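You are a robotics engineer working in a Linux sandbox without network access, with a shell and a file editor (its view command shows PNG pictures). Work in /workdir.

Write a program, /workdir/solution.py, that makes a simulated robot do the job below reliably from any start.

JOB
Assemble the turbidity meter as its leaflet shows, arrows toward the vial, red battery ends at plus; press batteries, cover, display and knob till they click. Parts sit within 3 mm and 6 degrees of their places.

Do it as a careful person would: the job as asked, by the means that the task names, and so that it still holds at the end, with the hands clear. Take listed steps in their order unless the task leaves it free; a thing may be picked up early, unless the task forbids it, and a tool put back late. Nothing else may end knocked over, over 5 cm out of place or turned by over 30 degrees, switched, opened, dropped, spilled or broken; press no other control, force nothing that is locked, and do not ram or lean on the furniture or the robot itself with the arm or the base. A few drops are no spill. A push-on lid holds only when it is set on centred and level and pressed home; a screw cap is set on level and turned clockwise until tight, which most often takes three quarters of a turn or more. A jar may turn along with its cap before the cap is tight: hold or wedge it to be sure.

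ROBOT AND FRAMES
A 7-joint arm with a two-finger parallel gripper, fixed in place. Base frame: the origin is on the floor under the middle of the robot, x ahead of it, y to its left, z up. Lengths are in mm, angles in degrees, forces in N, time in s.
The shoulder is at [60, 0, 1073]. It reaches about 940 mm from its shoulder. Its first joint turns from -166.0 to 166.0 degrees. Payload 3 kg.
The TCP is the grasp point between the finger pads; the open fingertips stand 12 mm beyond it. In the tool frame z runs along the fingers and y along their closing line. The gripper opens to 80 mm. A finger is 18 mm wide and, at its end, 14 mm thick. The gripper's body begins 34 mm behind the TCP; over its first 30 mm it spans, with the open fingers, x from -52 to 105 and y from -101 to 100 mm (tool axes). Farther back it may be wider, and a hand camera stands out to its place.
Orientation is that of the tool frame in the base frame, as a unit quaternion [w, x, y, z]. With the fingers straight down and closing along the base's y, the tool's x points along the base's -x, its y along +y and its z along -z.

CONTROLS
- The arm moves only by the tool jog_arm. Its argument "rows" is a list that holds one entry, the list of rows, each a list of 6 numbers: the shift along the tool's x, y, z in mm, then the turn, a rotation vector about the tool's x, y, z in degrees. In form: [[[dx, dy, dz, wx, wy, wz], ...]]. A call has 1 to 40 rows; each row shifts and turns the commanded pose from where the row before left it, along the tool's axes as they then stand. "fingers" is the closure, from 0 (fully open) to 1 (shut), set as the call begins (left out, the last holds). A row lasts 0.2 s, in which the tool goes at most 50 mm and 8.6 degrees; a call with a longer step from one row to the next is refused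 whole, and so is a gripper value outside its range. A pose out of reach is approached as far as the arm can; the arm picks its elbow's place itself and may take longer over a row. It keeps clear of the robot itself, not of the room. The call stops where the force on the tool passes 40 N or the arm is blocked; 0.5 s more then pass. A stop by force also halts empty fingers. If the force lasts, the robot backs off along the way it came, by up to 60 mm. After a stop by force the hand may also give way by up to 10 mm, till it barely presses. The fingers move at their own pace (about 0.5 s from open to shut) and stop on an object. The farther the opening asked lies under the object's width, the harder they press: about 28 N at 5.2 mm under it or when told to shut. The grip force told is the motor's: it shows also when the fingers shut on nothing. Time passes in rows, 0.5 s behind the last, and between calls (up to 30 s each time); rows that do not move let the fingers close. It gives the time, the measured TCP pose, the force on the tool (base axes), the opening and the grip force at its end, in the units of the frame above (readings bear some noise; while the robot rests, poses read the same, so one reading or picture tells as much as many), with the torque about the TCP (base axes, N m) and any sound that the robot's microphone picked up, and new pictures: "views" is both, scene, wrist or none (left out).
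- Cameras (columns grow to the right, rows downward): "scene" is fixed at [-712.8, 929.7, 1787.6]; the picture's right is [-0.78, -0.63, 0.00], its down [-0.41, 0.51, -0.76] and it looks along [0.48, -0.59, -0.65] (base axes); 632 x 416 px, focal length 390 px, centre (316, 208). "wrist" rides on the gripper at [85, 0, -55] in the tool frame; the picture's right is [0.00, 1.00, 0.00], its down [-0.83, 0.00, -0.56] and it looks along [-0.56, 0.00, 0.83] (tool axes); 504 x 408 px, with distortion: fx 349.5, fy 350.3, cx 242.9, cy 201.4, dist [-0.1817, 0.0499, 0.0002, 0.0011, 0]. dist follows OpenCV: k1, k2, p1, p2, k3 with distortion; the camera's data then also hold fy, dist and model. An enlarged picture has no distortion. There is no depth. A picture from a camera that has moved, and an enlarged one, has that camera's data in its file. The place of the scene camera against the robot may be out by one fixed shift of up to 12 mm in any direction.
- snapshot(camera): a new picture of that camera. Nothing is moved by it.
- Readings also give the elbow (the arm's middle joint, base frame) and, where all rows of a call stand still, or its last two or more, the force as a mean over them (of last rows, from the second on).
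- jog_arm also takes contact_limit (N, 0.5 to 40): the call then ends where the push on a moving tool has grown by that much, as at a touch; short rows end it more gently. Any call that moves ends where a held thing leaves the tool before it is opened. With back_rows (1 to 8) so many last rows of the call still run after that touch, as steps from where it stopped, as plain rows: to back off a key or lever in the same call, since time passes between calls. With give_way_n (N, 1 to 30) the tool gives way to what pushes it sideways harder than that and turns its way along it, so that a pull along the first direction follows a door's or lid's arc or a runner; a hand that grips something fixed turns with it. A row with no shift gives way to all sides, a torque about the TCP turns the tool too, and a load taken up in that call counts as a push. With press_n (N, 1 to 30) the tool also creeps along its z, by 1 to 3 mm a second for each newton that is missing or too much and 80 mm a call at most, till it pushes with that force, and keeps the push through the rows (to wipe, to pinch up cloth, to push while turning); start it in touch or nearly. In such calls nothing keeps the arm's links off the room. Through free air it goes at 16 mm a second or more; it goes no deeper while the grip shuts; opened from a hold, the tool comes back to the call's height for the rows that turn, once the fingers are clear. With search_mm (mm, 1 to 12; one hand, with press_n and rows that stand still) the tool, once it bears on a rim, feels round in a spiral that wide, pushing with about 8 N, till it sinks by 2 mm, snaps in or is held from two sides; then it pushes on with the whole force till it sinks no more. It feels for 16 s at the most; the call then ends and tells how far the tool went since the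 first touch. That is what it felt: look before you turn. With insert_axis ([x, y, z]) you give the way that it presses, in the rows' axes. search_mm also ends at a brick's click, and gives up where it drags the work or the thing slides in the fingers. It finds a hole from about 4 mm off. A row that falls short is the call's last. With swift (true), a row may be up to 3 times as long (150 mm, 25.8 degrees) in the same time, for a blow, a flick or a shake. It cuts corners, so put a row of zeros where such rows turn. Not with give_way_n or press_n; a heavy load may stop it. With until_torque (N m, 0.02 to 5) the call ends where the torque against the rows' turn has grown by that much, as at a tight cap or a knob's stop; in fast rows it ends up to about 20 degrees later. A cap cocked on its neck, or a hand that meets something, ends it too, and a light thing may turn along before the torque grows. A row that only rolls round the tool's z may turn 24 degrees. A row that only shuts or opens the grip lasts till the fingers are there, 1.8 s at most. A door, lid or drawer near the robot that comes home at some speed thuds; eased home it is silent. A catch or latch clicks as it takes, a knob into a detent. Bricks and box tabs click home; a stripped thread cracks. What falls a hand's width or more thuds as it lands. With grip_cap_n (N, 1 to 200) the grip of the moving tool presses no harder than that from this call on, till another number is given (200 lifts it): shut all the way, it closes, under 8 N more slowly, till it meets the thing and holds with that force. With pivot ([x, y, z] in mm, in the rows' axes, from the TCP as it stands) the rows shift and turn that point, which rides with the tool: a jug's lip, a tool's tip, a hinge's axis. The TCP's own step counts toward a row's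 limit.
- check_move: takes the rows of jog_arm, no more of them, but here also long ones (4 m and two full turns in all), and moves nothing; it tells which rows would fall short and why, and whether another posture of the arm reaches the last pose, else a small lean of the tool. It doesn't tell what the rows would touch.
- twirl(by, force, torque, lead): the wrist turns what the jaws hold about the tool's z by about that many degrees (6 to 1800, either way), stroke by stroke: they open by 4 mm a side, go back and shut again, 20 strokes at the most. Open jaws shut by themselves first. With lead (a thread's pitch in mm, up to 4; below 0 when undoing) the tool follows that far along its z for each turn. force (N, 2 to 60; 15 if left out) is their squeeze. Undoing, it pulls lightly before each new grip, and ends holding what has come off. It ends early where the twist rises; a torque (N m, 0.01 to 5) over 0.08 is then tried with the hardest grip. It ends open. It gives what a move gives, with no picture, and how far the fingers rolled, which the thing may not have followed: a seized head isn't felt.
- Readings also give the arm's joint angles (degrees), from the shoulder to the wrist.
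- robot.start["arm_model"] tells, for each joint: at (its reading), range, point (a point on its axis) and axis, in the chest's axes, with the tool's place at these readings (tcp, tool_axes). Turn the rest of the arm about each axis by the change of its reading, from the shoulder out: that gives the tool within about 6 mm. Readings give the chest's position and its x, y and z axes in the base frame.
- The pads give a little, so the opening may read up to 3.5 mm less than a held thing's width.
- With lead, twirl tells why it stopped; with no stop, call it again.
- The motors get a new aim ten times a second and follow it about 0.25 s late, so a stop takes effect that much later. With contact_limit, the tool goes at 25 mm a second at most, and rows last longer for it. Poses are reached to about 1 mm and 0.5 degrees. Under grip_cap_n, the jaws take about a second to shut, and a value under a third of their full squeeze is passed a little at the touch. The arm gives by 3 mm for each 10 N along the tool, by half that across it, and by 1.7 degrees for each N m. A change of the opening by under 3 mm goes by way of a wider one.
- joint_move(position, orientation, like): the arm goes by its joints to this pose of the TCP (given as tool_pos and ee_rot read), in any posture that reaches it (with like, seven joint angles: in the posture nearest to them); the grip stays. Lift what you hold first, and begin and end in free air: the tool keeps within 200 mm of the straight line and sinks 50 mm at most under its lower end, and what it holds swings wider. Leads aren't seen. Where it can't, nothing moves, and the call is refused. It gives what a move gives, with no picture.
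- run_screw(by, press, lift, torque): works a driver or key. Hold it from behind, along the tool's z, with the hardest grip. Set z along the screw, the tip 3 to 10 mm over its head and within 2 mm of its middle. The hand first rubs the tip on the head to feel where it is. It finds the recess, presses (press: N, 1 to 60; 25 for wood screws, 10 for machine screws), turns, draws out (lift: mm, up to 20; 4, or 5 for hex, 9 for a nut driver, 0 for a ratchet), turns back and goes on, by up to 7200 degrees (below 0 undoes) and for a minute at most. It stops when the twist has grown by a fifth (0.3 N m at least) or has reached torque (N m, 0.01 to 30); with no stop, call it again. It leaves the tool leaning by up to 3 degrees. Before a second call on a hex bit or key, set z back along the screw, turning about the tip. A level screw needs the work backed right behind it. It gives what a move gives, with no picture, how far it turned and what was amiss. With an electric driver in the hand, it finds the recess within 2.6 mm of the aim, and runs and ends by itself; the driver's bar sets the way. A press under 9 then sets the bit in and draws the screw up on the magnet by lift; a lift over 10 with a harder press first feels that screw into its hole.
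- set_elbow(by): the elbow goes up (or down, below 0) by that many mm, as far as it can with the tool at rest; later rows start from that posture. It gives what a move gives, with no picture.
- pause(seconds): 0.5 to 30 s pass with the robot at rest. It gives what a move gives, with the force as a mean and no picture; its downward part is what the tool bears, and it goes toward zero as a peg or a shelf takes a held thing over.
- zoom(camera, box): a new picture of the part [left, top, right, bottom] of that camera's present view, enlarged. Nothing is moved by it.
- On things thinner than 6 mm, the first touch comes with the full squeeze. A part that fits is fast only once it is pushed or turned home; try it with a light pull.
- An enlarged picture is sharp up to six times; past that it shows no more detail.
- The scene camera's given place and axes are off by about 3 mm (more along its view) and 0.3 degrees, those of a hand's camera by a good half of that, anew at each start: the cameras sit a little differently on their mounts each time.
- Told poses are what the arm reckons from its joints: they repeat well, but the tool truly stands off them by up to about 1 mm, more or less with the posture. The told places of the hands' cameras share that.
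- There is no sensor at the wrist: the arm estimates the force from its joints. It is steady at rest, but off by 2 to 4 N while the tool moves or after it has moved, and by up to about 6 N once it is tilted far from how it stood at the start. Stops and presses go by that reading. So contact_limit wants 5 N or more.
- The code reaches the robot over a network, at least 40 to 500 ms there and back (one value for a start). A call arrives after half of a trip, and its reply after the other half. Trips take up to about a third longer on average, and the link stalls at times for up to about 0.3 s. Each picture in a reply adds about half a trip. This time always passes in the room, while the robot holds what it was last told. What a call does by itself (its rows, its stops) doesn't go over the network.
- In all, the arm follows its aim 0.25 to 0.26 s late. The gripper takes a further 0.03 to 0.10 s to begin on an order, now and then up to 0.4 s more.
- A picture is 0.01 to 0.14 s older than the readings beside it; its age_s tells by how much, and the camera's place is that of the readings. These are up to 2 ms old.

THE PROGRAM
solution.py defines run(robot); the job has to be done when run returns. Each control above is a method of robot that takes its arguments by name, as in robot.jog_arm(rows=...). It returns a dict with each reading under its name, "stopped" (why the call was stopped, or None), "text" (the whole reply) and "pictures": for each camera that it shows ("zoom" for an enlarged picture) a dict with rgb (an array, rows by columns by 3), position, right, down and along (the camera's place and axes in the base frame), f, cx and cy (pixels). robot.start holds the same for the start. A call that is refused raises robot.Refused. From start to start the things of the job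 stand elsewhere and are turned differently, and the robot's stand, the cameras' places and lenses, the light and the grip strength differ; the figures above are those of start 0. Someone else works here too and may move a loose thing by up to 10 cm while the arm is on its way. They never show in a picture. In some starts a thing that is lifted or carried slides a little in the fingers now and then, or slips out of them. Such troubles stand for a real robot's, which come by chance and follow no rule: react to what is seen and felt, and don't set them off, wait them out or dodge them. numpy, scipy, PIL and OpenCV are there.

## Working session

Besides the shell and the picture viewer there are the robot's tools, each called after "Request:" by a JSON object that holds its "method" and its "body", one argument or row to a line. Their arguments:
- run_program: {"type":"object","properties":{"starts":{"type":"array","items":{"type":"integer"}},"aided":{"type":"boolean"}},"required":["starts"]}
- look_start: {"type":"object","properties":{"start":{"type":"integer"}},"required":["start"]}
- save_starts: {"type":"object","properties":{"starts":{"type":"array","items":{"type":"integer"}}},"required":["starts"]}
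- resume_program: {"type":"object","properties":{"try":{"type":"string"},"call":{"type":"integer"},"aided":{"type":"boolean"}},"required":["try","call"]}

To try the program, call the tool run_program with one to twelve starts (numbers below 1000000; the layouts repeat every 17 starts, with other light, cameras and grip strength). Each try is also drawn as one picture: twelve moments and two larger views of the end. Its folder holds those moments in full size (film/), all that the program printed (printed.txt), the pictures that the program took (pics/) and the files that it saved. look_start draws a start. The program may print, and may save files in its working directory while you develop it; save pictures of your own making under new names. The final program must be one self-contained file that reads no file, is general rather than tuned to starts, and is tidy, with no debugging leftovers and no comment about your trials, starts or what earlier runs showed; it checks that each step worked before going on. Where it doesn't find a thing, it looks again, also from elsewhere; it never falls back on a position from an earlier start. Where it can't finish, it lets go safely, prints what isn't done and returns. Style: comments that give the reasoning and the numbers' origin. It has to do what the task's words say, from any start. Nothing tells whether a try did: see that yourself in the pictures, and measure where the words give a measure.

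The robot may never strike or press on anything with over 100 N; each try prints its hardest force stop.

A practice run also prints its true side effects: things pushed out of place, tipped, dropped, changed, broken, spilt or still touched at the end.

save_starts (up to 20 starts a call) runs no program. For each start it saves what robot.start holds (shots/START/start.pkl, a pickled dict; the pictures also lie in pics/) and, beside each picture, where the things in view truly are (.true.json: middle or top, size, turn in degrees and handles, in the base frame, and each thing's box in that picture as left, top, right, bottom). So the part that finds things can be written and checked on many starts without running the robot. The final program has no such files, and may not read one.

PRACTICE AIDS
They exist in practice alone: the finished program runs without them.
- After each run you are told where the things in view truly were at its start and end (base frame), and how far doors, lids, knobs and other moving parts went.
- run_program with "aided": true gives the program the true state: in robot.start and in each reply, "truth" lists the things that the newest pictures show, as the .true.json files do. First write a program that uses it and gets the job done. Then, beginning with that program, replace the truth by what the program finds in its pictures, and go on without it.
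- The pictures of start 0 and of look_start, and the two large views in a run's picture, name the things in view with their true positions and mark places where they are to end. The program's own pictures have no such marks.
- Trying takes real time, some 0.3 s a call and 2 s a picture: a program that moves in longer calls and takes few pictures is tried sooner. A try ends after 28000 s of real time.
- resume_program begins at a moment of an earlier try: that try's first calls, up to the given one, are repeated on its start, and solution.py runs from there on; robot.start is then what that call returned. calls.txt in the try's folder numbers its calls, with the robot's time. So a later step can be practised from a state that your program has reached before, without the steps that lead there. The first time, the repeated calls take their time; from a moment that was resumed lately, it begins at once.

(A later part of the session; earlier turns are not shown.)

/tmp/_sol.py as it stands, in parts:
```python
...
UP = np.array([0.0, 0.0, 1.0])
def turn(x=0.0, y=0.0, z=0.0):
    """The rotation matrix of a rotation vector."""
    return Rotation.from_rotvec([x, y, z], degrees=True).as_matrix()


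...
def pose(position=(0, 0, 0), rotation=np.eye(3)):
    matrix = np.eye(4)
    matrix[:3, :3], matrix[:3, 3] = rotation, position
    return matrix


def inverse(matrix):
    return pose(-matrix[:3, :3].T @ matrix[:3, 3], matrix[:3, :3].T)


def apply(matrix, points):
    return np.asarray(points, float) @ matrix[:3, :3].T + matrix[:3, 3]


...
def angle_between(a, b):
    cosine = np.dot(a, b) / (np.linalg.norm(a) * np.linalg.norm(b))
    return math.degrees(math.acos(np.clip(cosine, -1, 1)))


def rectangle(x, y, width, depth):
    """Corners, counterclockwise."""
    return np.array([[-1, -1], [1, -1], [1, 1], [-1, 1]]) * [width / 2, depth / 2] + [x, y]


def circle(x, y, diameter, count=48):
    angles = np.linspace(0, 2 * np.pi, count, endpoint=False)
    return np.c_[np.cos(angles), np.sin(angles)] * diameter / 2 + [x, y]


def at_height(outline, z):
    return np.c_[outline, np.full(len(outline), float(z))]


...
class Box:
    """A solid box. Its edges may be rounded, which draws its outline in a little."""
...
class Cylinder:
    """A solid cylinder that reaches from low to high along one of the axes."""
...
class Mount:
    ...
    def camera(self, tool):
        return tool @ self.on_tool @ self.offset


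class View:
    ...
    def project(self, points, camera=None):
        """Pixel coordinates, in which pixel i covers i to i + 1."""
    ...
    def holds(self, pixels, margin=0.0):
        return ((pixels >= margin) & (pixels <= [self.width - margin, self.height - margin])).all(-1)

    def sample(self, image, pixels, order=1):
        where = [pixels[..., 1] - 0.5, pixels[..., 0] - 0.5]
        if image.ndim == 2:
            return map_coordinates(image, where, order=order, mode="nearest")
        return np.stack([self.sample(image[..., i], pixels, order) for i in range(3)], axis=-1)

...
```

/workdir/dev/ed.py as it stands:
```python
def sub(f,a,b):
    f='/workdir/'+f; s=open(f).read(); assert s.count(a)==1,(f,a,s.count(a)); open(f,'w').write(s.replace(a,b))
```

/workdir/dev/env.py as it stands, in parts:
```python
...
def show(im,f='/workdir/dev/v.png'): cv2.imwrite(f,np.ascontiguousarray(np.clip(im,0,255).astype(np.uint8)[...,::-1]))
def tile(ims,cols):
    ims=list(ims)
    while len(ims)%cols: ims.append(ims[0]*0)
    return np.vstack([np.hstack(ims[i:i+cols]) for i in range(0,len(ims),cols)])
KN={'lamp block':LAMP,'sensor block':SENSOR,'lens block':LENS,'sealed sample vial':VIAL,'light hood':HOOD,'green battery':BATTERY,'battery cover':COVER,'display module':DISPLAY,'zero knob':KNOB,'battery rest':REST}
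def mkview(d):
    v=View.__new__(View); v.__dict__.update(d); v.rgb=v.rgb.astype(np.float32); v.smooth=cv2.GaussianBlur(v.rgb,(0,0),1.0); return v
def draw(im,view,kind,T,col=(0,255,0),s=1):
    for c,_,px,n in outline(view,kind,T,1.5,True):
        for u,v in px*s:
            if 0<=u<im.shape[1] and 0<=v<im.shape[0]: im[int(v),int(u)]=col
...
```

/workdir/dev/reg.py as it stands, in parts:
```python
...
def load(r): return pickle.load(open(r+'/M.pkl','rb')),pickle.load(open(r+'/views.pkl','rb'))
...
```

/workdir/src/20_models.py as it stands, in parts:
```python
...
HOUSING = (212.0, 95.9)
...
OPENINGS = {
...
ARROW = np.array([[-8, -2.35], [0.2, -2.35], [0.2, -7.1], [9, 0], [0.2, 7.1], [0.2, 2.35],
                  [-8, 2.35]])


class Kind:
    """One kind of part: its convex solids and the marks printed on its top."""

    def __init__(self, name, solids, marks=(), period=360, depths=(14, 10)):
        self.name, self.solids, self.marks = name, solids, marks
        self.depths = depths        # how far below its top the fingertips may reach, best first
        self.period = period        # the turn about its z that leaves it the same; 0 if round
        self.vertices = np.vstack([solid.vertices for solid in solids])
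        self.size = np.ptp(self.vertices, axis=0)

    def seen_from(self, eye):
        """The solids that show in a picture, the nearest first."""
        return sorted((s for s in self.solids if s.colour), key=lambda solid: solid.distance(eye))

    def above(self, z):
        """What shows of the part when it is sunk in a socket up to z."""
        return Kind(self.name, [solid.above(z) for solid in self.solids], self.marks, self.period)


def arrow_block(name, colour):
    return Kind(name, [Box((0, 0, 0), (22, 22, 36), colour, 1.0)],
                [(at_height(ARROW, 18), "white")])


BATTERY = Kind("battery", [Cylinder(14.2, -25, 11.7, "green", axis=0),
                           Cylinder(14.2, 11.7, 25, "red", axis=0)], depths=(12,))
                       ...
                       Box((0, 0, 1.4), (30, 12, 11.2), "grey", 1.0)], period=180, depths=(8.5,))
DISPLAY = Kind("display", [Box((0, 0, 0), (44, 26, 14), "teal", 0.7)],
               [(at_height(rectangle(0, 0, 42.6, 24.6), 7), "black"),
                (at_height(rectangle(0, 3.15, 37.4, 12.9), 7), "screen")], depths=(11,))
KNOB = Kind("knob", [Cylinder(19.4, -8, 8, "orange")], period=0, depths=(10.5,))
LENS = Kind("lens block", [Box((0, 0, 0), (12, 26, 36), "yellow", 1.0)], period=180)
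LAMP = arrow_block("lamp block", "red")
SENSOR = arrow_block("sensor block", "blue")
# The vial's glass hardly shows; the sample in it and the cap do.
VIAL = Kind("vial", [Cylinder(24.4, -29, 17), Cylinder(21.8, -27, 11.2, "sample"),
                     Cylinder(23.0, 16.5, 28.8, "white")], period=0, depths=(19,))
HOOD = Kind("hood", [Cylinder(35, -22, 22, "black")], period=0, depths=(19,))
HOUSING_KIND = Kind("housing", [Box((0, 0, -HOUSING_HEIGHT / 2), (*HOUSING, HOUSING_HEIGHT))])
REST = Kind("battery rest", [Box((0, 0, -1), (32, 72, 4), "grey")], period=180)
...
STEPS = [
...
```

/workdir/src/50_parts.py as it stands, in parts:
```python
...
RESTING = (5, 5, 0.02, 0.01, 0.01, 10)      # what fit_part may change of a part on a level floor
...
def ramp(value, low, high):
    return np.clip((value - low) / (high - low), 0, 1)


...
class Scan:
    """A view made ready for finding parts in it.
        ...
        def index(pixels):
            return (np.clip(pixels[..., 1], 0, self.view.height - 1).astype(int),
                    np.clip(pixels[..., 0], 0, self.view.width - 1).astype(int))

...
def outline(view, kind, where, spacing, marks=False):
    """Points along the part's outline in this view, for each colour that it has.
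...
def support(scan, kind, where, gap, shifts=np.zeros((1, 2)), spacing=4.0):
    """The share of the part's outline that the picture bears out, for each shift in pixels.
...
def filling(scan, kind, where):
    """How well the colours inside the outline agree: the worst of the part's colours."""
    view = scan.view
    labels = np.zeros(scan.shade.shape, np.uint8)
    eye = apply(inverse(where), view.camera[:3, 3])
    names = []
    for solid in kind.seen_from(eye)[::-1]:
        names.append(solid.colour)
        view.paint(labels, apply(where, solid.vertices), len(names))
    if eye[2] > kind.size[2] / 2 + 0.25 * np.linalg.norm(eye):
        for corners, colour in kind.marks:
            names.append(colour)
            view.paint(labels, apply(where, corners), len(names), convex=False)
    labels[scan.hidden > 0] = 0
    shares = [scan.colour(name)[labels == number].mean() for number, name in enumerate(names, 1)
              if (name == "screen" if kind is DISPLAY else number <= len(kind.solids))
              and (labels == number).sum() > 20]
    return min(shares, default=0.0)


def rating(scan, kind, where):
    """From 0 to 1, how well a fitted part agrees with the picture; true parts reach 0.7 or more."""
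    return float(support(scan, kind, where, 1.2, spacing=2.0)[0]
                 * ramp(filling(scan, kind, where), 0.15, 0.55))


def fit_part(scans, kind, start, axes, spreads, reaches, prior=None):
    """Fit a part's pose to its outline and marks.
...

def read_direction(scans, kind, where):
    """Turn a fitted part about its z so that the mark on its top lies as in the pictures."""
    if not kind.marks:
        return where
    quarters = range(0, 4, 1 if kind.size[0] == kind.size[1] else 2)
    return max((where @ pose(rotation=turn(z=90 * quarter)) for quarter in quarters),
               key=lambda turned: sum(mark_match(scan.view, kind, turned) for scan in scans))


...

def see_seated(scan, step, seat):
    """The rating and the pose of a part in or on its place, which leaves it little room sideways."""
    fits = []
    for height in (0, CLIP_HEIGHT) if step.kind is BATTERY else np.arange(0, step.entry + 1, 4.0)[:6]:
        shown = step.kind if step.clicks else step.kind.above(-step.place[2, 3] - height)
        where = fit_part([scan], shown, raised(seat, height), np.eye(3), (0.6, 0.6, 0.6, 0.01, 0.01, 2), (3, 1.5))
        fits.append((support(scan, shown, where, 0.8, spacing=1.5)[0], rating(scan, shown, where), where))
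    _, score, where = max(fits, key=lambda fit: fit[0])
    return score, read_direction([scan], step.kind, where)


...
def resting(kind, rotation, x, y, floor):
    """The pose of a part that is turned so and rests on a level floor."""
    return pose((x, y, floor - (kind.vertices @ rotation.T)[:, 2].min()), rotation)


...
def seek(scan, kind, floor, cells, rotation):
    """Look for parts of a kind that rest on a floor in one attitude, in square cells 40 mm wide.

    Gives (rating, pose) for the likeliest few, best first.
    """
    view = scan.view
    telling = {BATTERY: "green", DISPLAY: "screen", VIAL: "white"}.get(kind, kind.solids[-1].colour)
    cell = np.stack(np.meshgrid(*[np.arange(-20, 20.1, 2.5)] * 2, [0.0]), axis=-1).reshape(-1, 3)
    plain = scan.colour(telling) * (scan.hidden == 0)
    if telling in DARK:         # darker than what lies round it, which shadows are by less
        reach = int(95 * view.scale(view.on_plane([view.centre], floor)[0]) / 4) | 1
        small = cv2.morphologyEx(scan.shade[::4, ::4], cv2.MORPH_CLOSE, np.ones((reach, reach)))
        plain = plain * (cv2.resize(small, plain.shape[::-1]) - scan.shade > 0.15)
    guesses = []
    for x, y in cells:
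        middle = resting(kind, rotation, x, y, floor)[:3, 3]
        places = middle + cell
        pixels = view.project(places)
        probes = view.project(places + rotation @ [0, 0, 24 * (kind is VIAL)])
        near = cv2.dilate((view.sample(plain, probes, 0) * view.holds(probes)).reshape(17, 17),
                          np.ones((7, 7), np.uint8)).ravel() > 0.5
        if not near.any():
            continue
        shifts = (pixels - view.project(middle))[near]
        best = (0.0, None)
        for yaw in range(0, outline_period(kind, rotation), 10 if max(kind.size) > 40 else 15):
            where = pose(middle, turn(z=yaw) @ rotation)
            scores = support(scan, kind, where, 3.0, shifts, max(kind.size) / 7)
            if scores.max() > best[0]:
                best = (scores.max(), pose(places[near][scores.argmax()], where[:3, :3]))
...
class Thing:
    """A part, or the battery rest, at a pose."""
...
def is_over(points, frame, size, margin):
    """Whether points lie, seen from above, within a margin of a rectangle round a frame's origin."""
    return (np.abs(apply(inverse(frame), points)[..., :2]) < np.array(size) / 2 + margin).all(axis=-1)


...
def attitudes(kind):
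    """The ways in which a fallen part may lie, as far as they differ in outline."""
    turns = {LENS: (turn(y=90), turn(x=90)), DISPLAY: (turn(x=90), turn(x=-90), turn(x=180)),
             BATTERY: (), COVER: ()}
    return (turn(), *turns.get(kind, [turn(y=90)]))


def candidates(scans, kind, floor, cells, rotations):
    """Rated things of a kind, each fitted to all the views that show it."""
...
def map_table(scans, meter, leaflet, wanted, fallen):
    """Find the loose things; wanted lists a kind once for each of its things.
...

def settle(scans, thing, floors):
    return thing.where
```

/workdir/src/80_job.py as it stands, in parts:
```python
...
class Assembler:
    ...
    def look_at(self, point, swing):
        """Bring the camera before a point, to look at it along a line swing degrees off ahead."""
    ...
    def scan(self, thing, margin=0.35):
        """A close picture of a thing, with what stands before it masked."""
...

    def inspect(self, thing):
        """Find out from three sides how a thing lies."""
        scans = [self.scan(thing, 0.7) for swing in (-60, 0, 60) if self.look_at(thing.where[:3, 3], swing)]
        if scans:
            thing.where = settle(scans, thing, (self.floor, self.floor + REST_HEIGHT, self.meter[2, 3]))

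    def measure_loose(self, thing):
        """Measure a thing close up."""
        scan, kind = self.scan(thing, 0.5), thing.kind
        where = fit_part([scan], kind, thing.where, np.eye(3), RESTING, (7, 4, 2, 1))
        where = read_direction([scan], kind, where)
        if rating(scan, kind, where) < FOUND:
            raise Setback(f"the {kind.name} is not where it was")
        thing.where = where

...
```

View /workdir/dev/v.png

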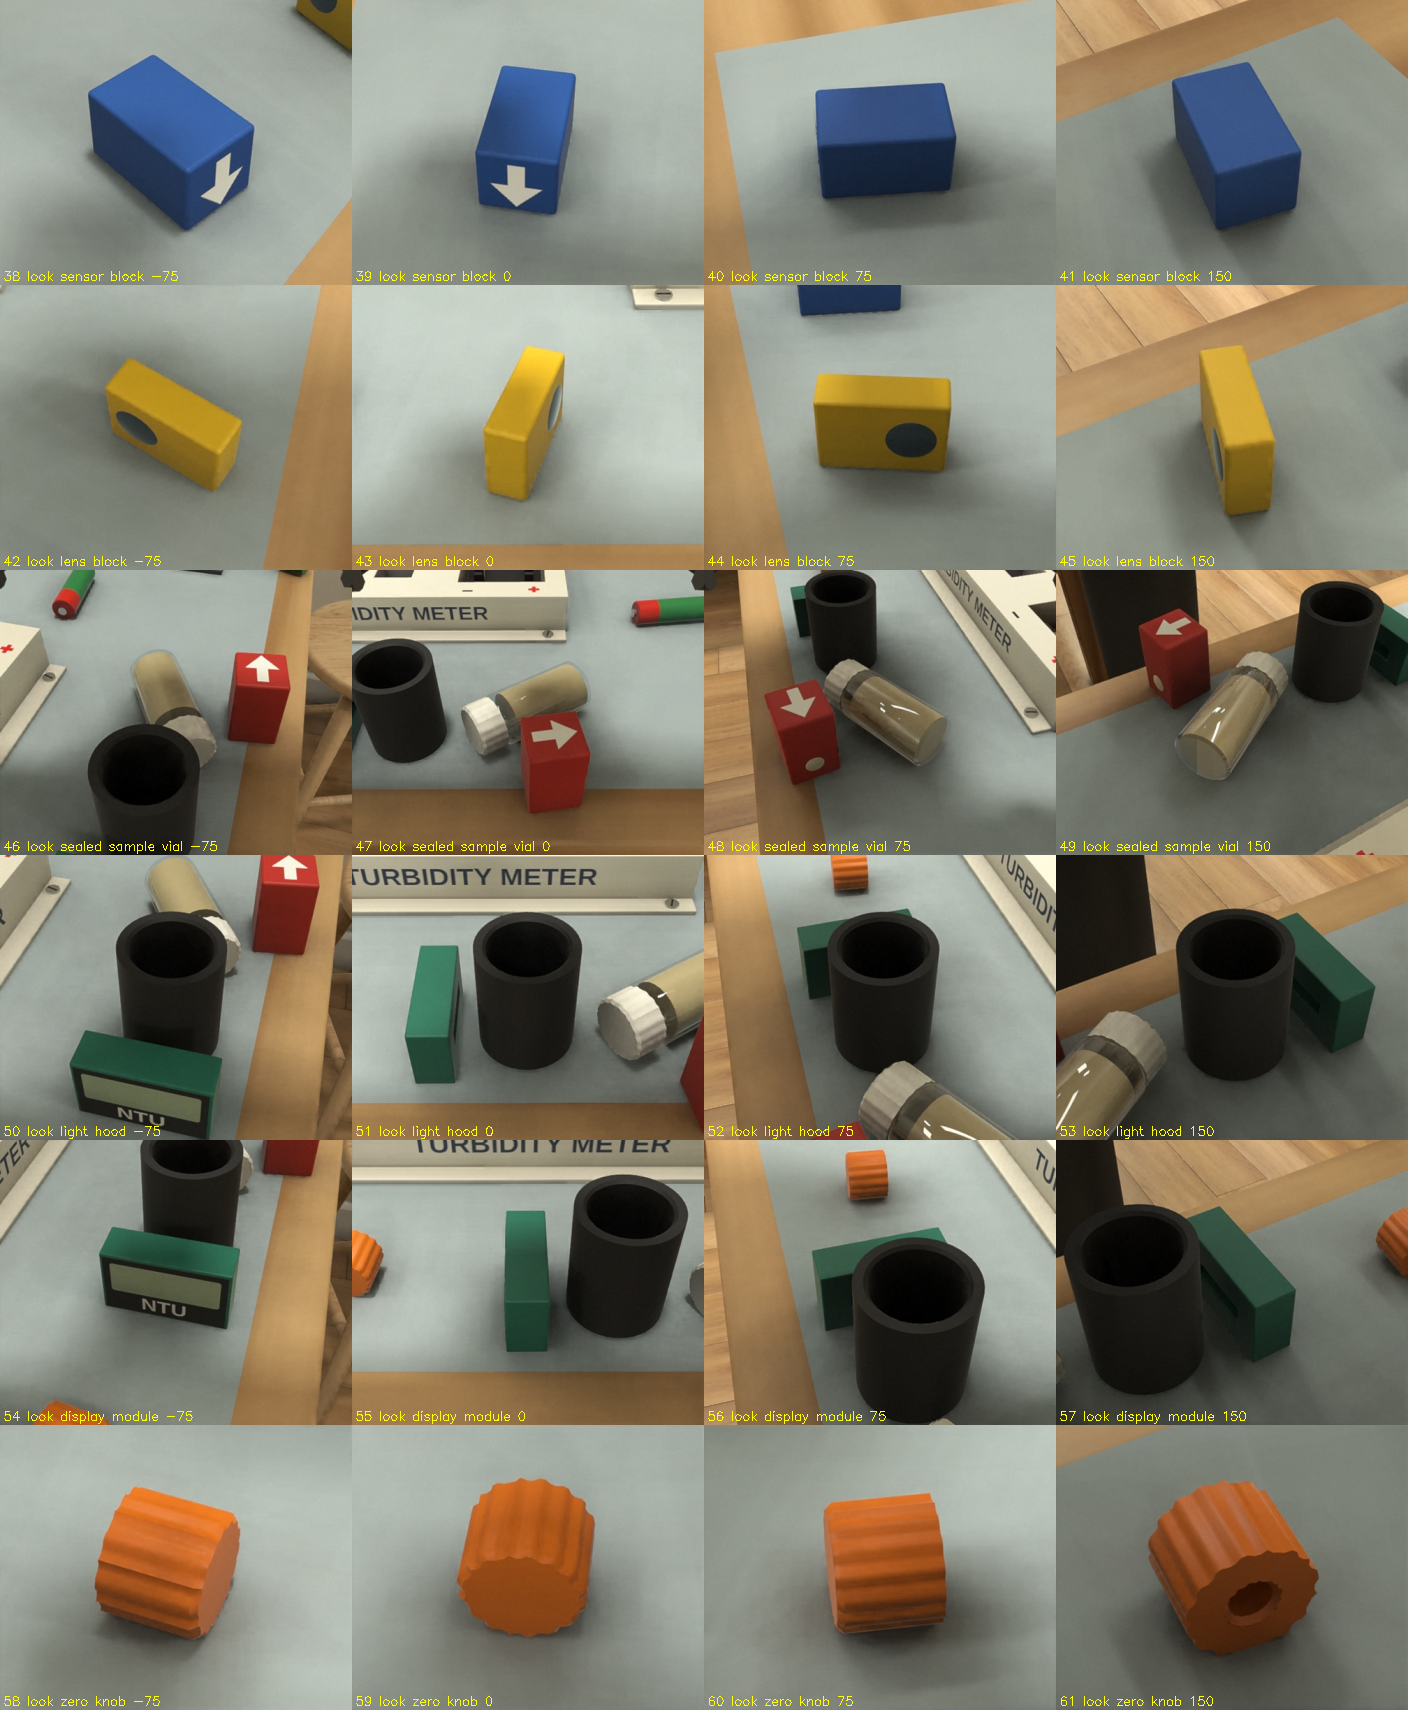

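```bash
cd /workdir/dev; export OMP_NUM_THREADS=1 OPENBLAS_NUM_THREADS=1; cat >> ed.py <<'E'
def cut(f,a,b,new=''):
    s=open('/workdir/'+f).read(); i=s.index(a); j=s.index(b,i) if b else len(s); open('/workdir/'+f,'w').write(s[:i]+new+s[j:])
E
cat > t.py <<'E'
from ed import sub,cut
F='src/20_models.py'; P='src/50_parts.py'; J='src/80_job.py'
cut(F,'class Kind:','        self.vertices = np.vstack','''class Sign:
    """A mark on a flat face by which a part's ends or sides can be told apart.

    The face lies at a distance along the z of a frame that is turned by rotation.
    """

    def __init__(self, mark, face, distance, rotation=np.eye(3)):
        def within(outline, points):
            return np.array([cv2.pointPolygonTest(outline.astype(np.float32), (x, y), False) > 0
                             for x, y in points])

        grid = np.array(list(itertools.product(np.arange(-22, 22, 0.7), repeat=2)))
        grid = grid[within(face, grid)]
        self.points, self.marked = at_height(grid, distance) @ rotation.T, within(mark, grid)
        self.normal = rotation[:, 2]


class Kind:
    """One kind of part: its convex solids, the marks printed on its top, and its signs."""

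    def __init__(self, name, solids, marks=(), signs=(), period=360, depths=(14, 10)):
        self.name, self.solids, self.marks, self.signs = name, solids, marks, signs
        self.depths = depths        # how far below its top the fingertips may reach, best first
        self.period = period        # the turn about its z that leaves it the same; 0 if round
''')
sub(F,'self.marks, self.period)','self.marks)')
sub(F,'''1.0)],
                [(at_height(ARROW, 18), "white")])''','''1.0)], [(at_height(ARROW, 18), "white")],
                [Sign(ARROW, rectangle(0, 0, 19, 19), 18)])''')
cut(F,'DISPLAY = Kind','LAMP = arrow','''DISPLAY = Kind("display", [Box((0, 0, 0), (44, 26, 14), "teal", 0.7)],
               [(at_height(rectangle(0, 0, 42.6, 24.6), 7), "black"), (at_height(SCREEN, 7), "screen")],
               [Sign(SCREEN, rectangle(0, 0, 41, 23), 7)], depths=(11,))
KNOB = Kind("knob", [Cylinder(19.4, -8, 8, "orange")], period=0, depths=(10.5,),
            signs=[Sign(circle(0, 0, 7), circle(0, 0, 15), 8, turn(x=180))])
LENS = Kind("lens block", [Box((0, 0, 0), (12, 26, 36), "yellow", 1.0)], period=180,
            signs=[Sign(circle(7.5, 0, 14), rectangle(0, 0, 33, 23), 6, turn(z=yaw) @ turn(y=90))
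                   for yaw in (0, 180)])
''')
sub(F,'''                  [-8, 2.35]])
''','''                  [-8, 2.35]])
SCREEN = rectangle(0, 3.15, 37.4, 12.9)
''')
sub(F,'''"black")], period=0, depths=(19,))
''','''"black")], period=0, depths=(19,),
            signs=[Sign(circle(0, 0, 28.5), circle(0, 0, 33.5), 22, turn(x=180))])
''')
cut(P,'def read_direction','def see_seated','''def read_direction(scans, kind, where, flips=False):
    """Of the poses that give the same outline, the one whose signs lie as in the pictures.

    Only with flips may the part's top and bottom change places.
    """
    quarters = (0,) if not kind.marks else range(0, 4, 1 if kind.size[0] == kind.size[1] else 2)
    turns = [turn(x=over) @ turn(z=90 * quarter) for over in (0, 180)[:1 + flips] for quarter in quarters]
    return max((where @ pose(rotation=spin) for spin in turns),
               key=lambda turned: sum(evidence(scan, sign, turned) for scan in scans for sign in kind.signs))


def evidence(scan, sign, where):
    """Above 0 if the picture shows the sign on its face, below 0 if not, 0 if the face is not in sight.

    The measure is the share of the face's variation in colour that the sign explains.
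    """
    view, points = scan.view, apply(where, sign.points)
    facing = math.cos(math.radians(angle_between(where[:3, :3] @ sign.normal, view.camera[:3, 3] - points[0])))
    pixels = view.project(points)
    clear = view.holds(pixels) & (view.sample(scan.hidden, pixels, 0) == 0)
    if facing < 0.3 or min(clear[sign.marked].mean(), clear[~sign.marked].mean()) < 0.5:
        return 0.0
    looks, marked = view.sample(scan.looks, pixels[clear]), sign.marked[clear]
    contrast = np.linalg.norm(looks[marked].mean(axis=0) - looks[~marked].mean(axis=0))
    explained = marked.var() * contrast ** 2 / (looks.var(axis=0).sum() + 1e-6)
    return facing * (explained * ramp(contrast, 0.05, 0.15) - 0.25)


''')
sub(P,'return score, read_direction([scan], step.kind, where)','return score, read_direction([scan], step.kind, where)')
sub(P,'if (name == "screen" if kind is DISPLAY else','if (name == "screen" if "screen" in names else')
sub(P,'''    telling = {BATTERY: "green", DISPLAY: "screen", VIAL: "white"}.get(kind, kind.solids[-1].colour)
''','''    upright = rotation[2, 2] > 0.5
    telling = "screen" if kind is DISPLAY and upright else kind.solids[0 if kind is BATTERY else -1].colour
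''')
cut(P,'        probes = view.project(places + rotation','        if not near.any():','''        # The colour has to show near the middle, or where the vial has its cap.
        probes = view.project(places + UP * 24 * (kind is VIAL and upright))
        spread = np.ones((21 if kind is VIAL and not upright else 7,) * 2, np.uint8)
        near = cv2.dilate((view.sample(plain, probes, 0) * view.holds(probes)).reshape(17, 17), spread).ravel() > 0.5
''')
cut(P,'def settle',None,'''def settle(scans, thing, floors):
    """How a thing lies, from close views on several sides."""
    kind = thing.kind

    def agreement(where):
        return np.mean([support(scan, kind, where, 0.8, spacing=1.5)[0] for scan in scans])

    poses = [other.where for floor in floors
             for _, other in candidates(scans, kind, floor, [thing.where[:2, 3]], attitudes(kind))]
    best = max((fit_part(scans, kind, where, np.eye(3), RESTING, (2, 1)) for where in [thing.where, *poses]),
               key=agreement)
    # It may also lie on the rim of something, if that explains the pictures clearly better.
    leaning = fit_part(scans, kind, best, np.eye(3), (5, 5, 5, 10, 10, 10), (6, 4, 2, 1))
    best = leaning if agreement(leaning) > agreement(best) + 0.15 else best
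    return read_direction(scans, kind, best, flips=True)
''')
cut(J,'    def inspect','    def measure_loose','''    def inspect(self, thing):
        """Find out from four sides how a thing lies."""
        middle = thing.where[:3, 3]
        scans = [self.scan(thing, 0.6) for swing in (-75, 0, 75, 150) if self.look_at(middle, swing)]
        if scans:
            floors = [self.floor] + [self.meter[2, 3]] * int(is_over(middle, self.meter, HOUSING, 10))
            thing.where = settle(scans, thing, floors)

''')
E
python t.py; cat > tip.py <<'E'
from env import *
import env
from multiprocessing import Pool
cv2.setNumThreads(1)
r='/workdir/runs/017_start9'; (M,white,L),V=pickle.load(open(r+'/M.pkl','rb')),pickle.load(open(r+'/views.pkl','rb'))
def close(name):
    ds=[d for t,d in V if t.startswith('look '+name)]; t=ds[0]['target']; k=KN[name]
    sc=[Scan(mkview(d),white) for d in ds]; t0=time.time()
    th=Thing(k,resting(k,turn(),t['centre'][0]+5,t['centre'][1]-4,740))
    w=settle(sc,th,[740]); f=w@pose(rotation=turn(x=180))
    ims=[]
    for s in sc:
        im=cv2.resize(s.view.rgb,None,fx=.5,fy=.5,interpolation=cv2.INTER_AREA); draw(im,s.view,k,w,(255,0,255),.5); ims.append(im[::-1,::-1])
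    print(name,'err',w[:3,3]-t['centre'],'z',w[:3,2],'rating',np.array([rating(s,k,w) for s in sc]),'ev',np.array([sum(evidence(s,g,w) for g in k.signs) for s in sc]),np.array([sum(evidence(s,g,f) for g in k.signs) for s in sc]),'%.0fs'%(time.time()-t0))
    return ims
def wide(n):
    ds=[d for t,d in V if t=='survey'][-14:][:n]; covers=[apply(M,at_height(o,0)) for o in OPENINGS.values()]; t0=time.time()
    f=map_table([Scan(mkview(d),white,covers) for d in ds],M,L,[s.kind for s in STEPS]+[REST],{s.kind for s in STEPS})
    T=[t for d in ds for t in d['truth'] if t['name'] in KN]
    def e(th): t=min([t for t in T if KN[t['name']] is th.kind],key=lambda t:np.linalg.norm(th.where[:3,3]-t['centre'])); return np.linalg.norm(th.where[:3,3]-t['centre']),t['tilt']
    print(n,'%.0fs'%(time.time()-t0),[(th.kind.name[:4],'%.2f'%[s for s,t in map_table.all if t is th][0],'e%.0f t%d'%e(th),'%.0f'%angle_between(th.where[:3,2],UP)) for th in f])
    print('  false',sorted([('%.2f'%s,th.kind.name[:4],*apply(inverse(M),th.where[:3,3]).round().astype(int).tolist()) for s,th in map_table.all if e(th)[0]>15 and s>.45])[::-1][:12])
if __name__=='__main__':
    with Pool(2) as P:
        if 'c' in sys.argv[1]: show(tile(sum(P.map(close,['sensor block','lens block','sealed sample vial','light hood','display module','zero knob']),[]),6))
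        if 'w' in sys.argv[1]: P.map(wide,(5,10))
E
python tip.py cw
```

```text
lens block err [ 0.6   0.46 -0.02] z [-0.9  -0.44 -0.  ] rating [1.   0.85 1.   0.89] ev [0.25 0.   0.43 0.  ] [-0.06  0.   -0.13  0.  ] 1s
sealed sample vial err [1.28 0.18 0.18] z [-0.97  0.23 -0.  ] rating [0.39 0.58 0.65 0.57] ev [0 0 0 0] [0 0 0 0] 1s
zero knob err [0.97 0.25 0.68] z [-0.79 -0.61 -0.  ] rating [0.98 1.   1.   0.97] ev [0.   0.   0.   0.12] [ 0.   -0.17  0.    0.  ] 1s
5 54s [('cove', '1.00', 'e1 t0', '0'), ('sens', '1.00', 'e1 t90', '90'), ('lens', '0.99', 'e1 t90', '90'), ('knob', '0.99', 'e1 t90', '90'), ('sens', '0.97', 'e1 t0', '0'), ('vial', '0.94', 'e1 t0', '0'), ('lamp', '0.87', 'e1 t0', '0'), ('hood', '0.86', 'e1 t180', '0'), ('batt', '0.81', 'e1 t0', '0'), ('batt', '0.77', 'e2 t9', '0'), ('disp', '0.77', 'e1 t90', '90'), ('batt', '0.65', 'e1 t9', '0')]
  false [('0.61', 'batt', 262, 79, -23), ('0.60', 'batt', 296, 95, -23), ('0.59', 'batt', 276, 94, -23), ('0.48', 'vial', 157, 33, -14), ('0.47', 'cove', 261, -85, -19), ('0.45', 'vial', 148, 33, -14)]
```

```bash
cd /workdir && ls && wc -l src/*.py dev/*.py && cat src/10_geometry.py src/20_models.py
```

```text
__pycache__
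dev
pics
runs
shots
solution.py
src
start0
   152 src/10_geometry.py
   120 src/20_models.py
   135 src/30_view.py
   117 src/40_meter.py
   479 src/50_parts.py
   167 src/60_arm.py
   173 src/70_plan.py
   514 src/80_job.py
    51 dev/cal.py
    41 dev/drop.py
     4 dev/ed.py
    36 dev/env.py
    49 dev/exp0.py
    64 dev/exp1.py
    26 dev/geo.py
    41 dev/geo2.py
    16 dev/lg.py
    39 dev/lib0.py
    18 dev/look.py
    13 dev/mont.py
    13 dev/ov.py
    38 dev/reg.py
    19 dev/seat.py
    47 dev/sim.py
    13 dev/sl.py
    15 dev/st.py
    10 dev/sv.py
   113 dev/t.py
    89 dev/tail.py
    26 dev/tip.py
  2638 total
"""Assemble the turbidity meter in the order of its leaflet.

The hand camera finds the meter, calibrates itself on the meter's sockets and maps the loose
parts. Each part is then measured close up, gripped where a collision model of the hand allows,
measured again in the fingers, lined up with its place, put in, pressed where it has to click,
and checked in a picture.

Lengths are in mm, angles in degrees, forces in N. Poses are 4 x 4 matrices in the robot's base
frame unless a name says otherwise. The meter's frame has its origin in the middle of the
housing's top, x toward the battery bay, y toward the leaflet and z up. A part's frame has its
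origin in the middle of the part and the meter's axes when the part is in place (the 90-degree
and the straight-through sensor are turned). All sizes were measured in enlarged pictures.
"""
import itertools
import math

import cv2
import numpy as np
from scipy.ndimage import map_coordinates
from scipy.optimize import least_squares
from scipy.spatial.transform import Rotation

# ---------------------------------------------------------------------------------------------
# Geometry
# ---------------------------------------------------------------------------------------------

UP = np.array([0.0, 0.0, 1.0])


def turn(x=0.0, y=0.0, z=0.0):
    """The rotation matrix of a rotation vector."""
    return Rotation.from_rotvec([x, y, z], degrees=True).as_matrix()


def turn_vector(rotation):
    return Rotation.from_matrix(rotation).as_rotvec(degrees=True)


def pose(position=(0, 0, 0), rotation=np.eye(3)):
    matrix = np.eye(4)
    matrix[:3, :3], matrix[:3, 3] = rotation, position
    return matrix


def inverse(matrix):
    return pose(-matrix[:3, :3].T @ matrix[:3, 3], matrix[:3, :3].T)


def apply(matrix, points):
    return np.asarray(points, float) @ matrix[:3, :3].T + matrix[:3, 3]


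def shifted(matrix, by):
    return pose(matrix[:3, 3] + by, matrix[:3, :3])


def raised(matrix, by):
    return shifted(matrix, UP * by)


def heading(vector):
    return math.degrees(math.atan2(vector[1], vector[0]))


def wrap(angle):
    return (angle + 180.0) % 360.0 - 180.0


def angle_between(a, b):
    cosine = np.dot(a, b) / (np.linalg.norm(a) * np.linalg.norm(b))
    return math.degrees(math.acos(np.clip(cosine, -1, 1)))


def rectangle(x, y, width, depth):
    """Corners, counterclockwise."""
    return np.array([[-1, -1], [1, -1], [1, 1], [-1, 1]]) * [width / 2, depth / 2] + [x, y]


def circle(x, y, diameter, count=48):
    angles = np.linspace(0, 2 * np.pi, count, endpoint=False)
    return np.c_[np.cos(angles), np.sin(angles)] * diameter / 2 + [x, y]


def at_height(outline, z):
    return np.c_[outline, np.full(len(outline), float(z))]


def along_outline(corners, spacing, lengths=None):
    """Evenly spaced points on a closed polygon, and the number of the side each lies on."""
    sides = np.roll(corners, -1, axis=0) - corners
    lengths = np.linalg.norm(sides, axis=1) if lengths is None else lengths
    ends = np.cumsum(lengths)
    count = max(4, int(ends[-1] / spacing))
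    places = (np.arange(count) + 0.5) * ends[-1] / count
    side = np.searchsorted(ends, places)
    share = 1 - (ends[side] - places) / lengths[side]
    return corners[side] + share[:, None] * sides[side], side


class Box:
    """A solid box. Its edges may be rounded, which draws its outline in a little."""

    def __init__(self, centre, size, colour=None, rounding=0.0):
        self.centre, self.half = np.array(centre, float), np.array(size) / 2
        self.colour, self.rounding = colour, rounding
        signs = np.array(list(itertools.product((-1, 1), repeat=3)))
        ball = np.array([d for d in itertools.product((0, 1, 2), repeat=3) if any(d)], float)
        ball = np.unique(np.round(ball / np.linalg.norm(ball, axis=1)[:, None], 6), axis=0)
        corner = self.half - rounding + rounding * ball if rounding else self.half[None]
        self.vertices = (signs[:, None] * corner[None]).reshape(-1, 3) + self.centre

    def distance(self, points):
        """Signed distance from the surface."""
        over = np.ascontiguousarray((np.abs(points - self.centre) - self.half).T)
        return np.linalg.norm(np.maximum(over, 0), axis=0) + np.minimum(over.max(axis=0), 0)

    def surface(self, spacing):
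        lines = [np.linspace(-h, h, math.ceil(2 * h / spacing) + 1) for h in self.half]
        grid = np.stack(np.meshgrid(*lines), axis=-1).reshape(-1, 3)
        return grid[(np.abs(grid) > self.half - 1e-6).any(axis=1)] + self.centre

    def above(self, z):
        cut = UP * max(z - self.centre[2] + self.half[2], 0)
        return Box(self.centre + cut / 2, 2 * self.half - cut, self.colour, self.rounding)


class Cylinder:
    """A solid cylinder that reaches from low to high along one of the axes."""

    def __init__(self, diameter, low, high, colour=None, axis=2):
        self.radius, self.low, self.high, self.colour = diameter / 2, low, high, colour
        self.axis = axis
        self.vertices = self.rings((low, high), 48)

    def rings(self, levels, count):
        points = np.vstack([at_height(circle(0, 0, 2 * self.radius, count), z) for z in levels])
        return np.roll(points, self.axis + 1, axis=1)

    def distance(self, points):
        local = np.roll(points, -self.axis - 1, axis=-1)
        radial = np.hypot(local[..., 0], local[..., 1]) - self.radius
        axial = np.maximum(self.low - local[..., 2], local[..., 2] - self.high)
        return (np.hypot(np.maximum(radial, 0), np.maximum(axial, 0))
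                + np.minimum(np.maximum(radial, axial), 0))

    def surface(self, spacing):
        levels = np.linspace(self.low, self.high, math.ceil((self.high - self.low) / spacing) + 1)
        return self.rings(levels, math.ceil(2 * np.pi * self.radius / spacing))

    def above(self, z):
        return Cylinder(2 * self.radius, max(self.low, z), self.high, self.colour)


# ---------------------------------------------------------------------------------------------
# The meter and its parts
# ---------------------------------------------------------------------------------------------

HOUSING = (212.0, 95.9)
HOUSING_HEIGHT = 26.0
TABLE_HEIGHT = 740.0            # only the first guess; the height is fitted with the meter's pose
SOCKET_DEPTH = 18.0
CLIP_HEIGHT = 6.0               # how far above its place a battery lies on its clips till it is pressed
REST_HEIGHT = 6.0
# The openings in the housing's top. The sockets are 0.5 mm wider on each side than their parts.
OPENINGS = {
    "bay": rectangle(67, 0, 52.5, 62),
    "lens": rectangle(-64, -14, 13, 27),
    "lamp": rectangle(-89, -14, 23, 23),
    "side sensor": rectangle(-37, 23, 23, 23),
    "through sensor": rectangle(0, -14, 23, 23),
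    "vial": circle(-37, -14, 26.2),
}
HEADER = Box((-79, 28, 2.5), (24, 4.6, 5))      # takes the display
SHAFT = Box((9, 27, 4), (6, 6, 8))              # takes the knob
ARROW = np.array([[-8, -2.35], [0.2, -2.35], [0.2, -7.1], [9, 0], [0.2, 7.1], [0.2, 2.35],
                  [-8, 2.35]])
SCREEN = rectangle(0, 3.15, 37.4, 12.9)


class Sign:
    """A mark on a flat face by which a part's ends or sides can be told apart.

    The face lies at a distance along the z of a frame that is turned by rotation.
    """

    def __init__(self, mark, face, distance, rotation=np.eye(3)):
        def within(outline, points):
            return np.array([cv2.pointPolygonTest(outline.astype(np.float32), (x, y), False) > 0
                             for x, y in points])

        grid = np.array(list(itertools.product(np.arange(-22, 22, 0.7), repeat=2)))
        grid = grid[within(face, grid)]
        self.points, self.marked = at_height(grid, distance) @ rotation.T, within(mark, grid)
        self.normal = rotation[:, 2]


class Kind:
    """One kind of part: its convex solids, the marks printed on its top, and its signs."""

    def __init__(self, name, solids, marks=(), signs=(), period=360, depths=(14, 10)):
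        self.name, self.solids, self.marks, self.signs = name, solids, marks, signs
        self.depths = depths        # how far below its top the fingertips may reach, best first
        self.period = period        # the turn about its z that leaves it the same; 0 if round
        self.vertices = np.vstack([solid.vertices for solid in solids])
        self.size = np.ptp(self.vertices, axis=0)

    def seen_from(self, eye):
        """The solids that show in a picture, the nearest first."""
        return sorted((s for s in self.solids if s.colour), key=lambda solid: solid.distance(eye))

    def above(self, z):
        """What shows of the part when it is sunk in a socket up to z."""
        return Kind(self.name, [solid.above(z) for solid in self.solids], self.marks)


def arrow_block(name, colour):
    return Kind(name, [Box((0, 0, 0), (22, 22, 36), colour, 1.0)], [(at_height(ARROW, 18), "white")],
                [Sign(ARROW, rectangle(0, 0, 19, 19), 18)])


BATTERY = Kind("battery", [Cylinder(14.2, -25, 11.7, "green", axis=0),
                           Cylinder(14.2, 11.7, 25, "red", axis=0)], depths=(12,))
COVER = Kind("cover", [Box((0, 0, -5.6), (62, 72, 2.8), "grey", 0.6),
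                       Box((0, 0, 1.4), (30, 12, 11.2), "grey", 1.0)], period=180, depths=(8.5,))
DISPLAY = Kind("display", [Box((0, 0, 0), (44, 26, 14), "teal", 0.7)],
               [(at_height(rectangle(0, 0, 42.6, 24.6), 7), "black"), (at_height(SCREEN, 7), "screen")],
               [Sign(SCREEN, rectangle(0, 0, 41, 23), 7)], depths=(11,))
KNOB = Kind("knob", [Cylinder(19.4, -8, 8, "orange")], period=0, depths=(10.5,),
            signs=[Sign(circle(0, 0, 7), circle(0, 0, 15), 8, turn(x=180))])
LENS = Kind("lens block", [Box((0, 0, 0), (12, 26, 36), "yellow", 1.0)], period=180,
            signs=[Sign(circle(7.5, 0, 14), rectangle(0, 0, 33, 23), 6, turn(z=yaw) @ turn(y=90))
                   for yaw in (0, 180)])
LAMP = arrow_block("lamp block", "red")
SENSOR = arrow_block("sensor block", "blue")
# The vial's glass hardly shows; the sample in it and the cap do.
VIAL = Kind("vial", [Cylinder(24.4, -29, 17), Cylinder(21.8, -27, 11.2, "sample"),
                     Cylinder(23.0, 16.5, 28.8, "white")], period=0, depths=(19,))
HOOD = Kind("hood", [Cylinder(35, -22, 22, "black")], period=0, depths=(19,),
            signs=[Sign(circle(0, 0, 28.5), circle(0, 0, 33.5), 22, turn(x=180))])
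HOUSING_KIND = Kind("housing", [Box((0, 0, -HOUSING_HEIGHT / 2), (*HOUSING, HOUSING_HEIGHT))])
REST = Kind("battery rest", [Box((0, 0, -1), (32, 72, 4), "grey")], period=180)

# The leaflet's sheet, in a frame in the middle of its lower edge with z up along the sheet.
LEAFLET = Kind("leaflet", [Box((0, 0, 161.5), (420, 0.2, 323), "paper")])
LEAFLET_LEAN = 35.0


class Step:
    """One part's place in the meter, and the way into it."""

    def __init__(self, name, kind, place, yaw=0, entry=SOCKET_DEPTH, drops=(0,), clicks=False):
        self.name, self.kind, self.place = name, kind, pose(place, turn(z=yaw))
        self.entry = entry          # the height above its place at which the part first meets the meter
        self.drops = drops          # the heights above its place at which it may be let go
        self.clicks = clicks


# The leaflet's order. The bay is too narrow for the fingers, so a battery is let go with the
# fingertips just above the housing. A block that is 11 mm deep in its socket slides home by itself.
STEPS = [
    Step("rear battery", BATTERY, (67, 13, -9), entry=16, drops=(15.5, 19), clicks=True),
    Step("front battery", BATTERY, (67, -13, -9), entry=16, drops=(15.5, 19), clicks=True),
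    Step("cover", COVER, (67, 0, 7), entry=4, clicks=True),
    Step("display", DISPLAY, (-79, 28, 7), entry=5, clicks=True),
    Step("knob", KNOB, (9, 27, 8), entry=8, clicks=True),
    Step("lens", LENS, (-64, -14, 0), drops=(0, 8)),
    Step("lamp", LAMP, (-89, -14, 0), drops=(0, 8)),
    Step("side sensor", SENSOR, (-37, 23, 0), -90, drops=(0, 8)),
    Step("through sensor", SENSOR, (0, -14, 0), 180, drops=(0, 8)),
    Step("vial", VIAL, (-37, -14, 8), entry=21, drops=(3.5,)),
    Step("hood", HOOD, (-37, -14, 22), entry=40),
]
```

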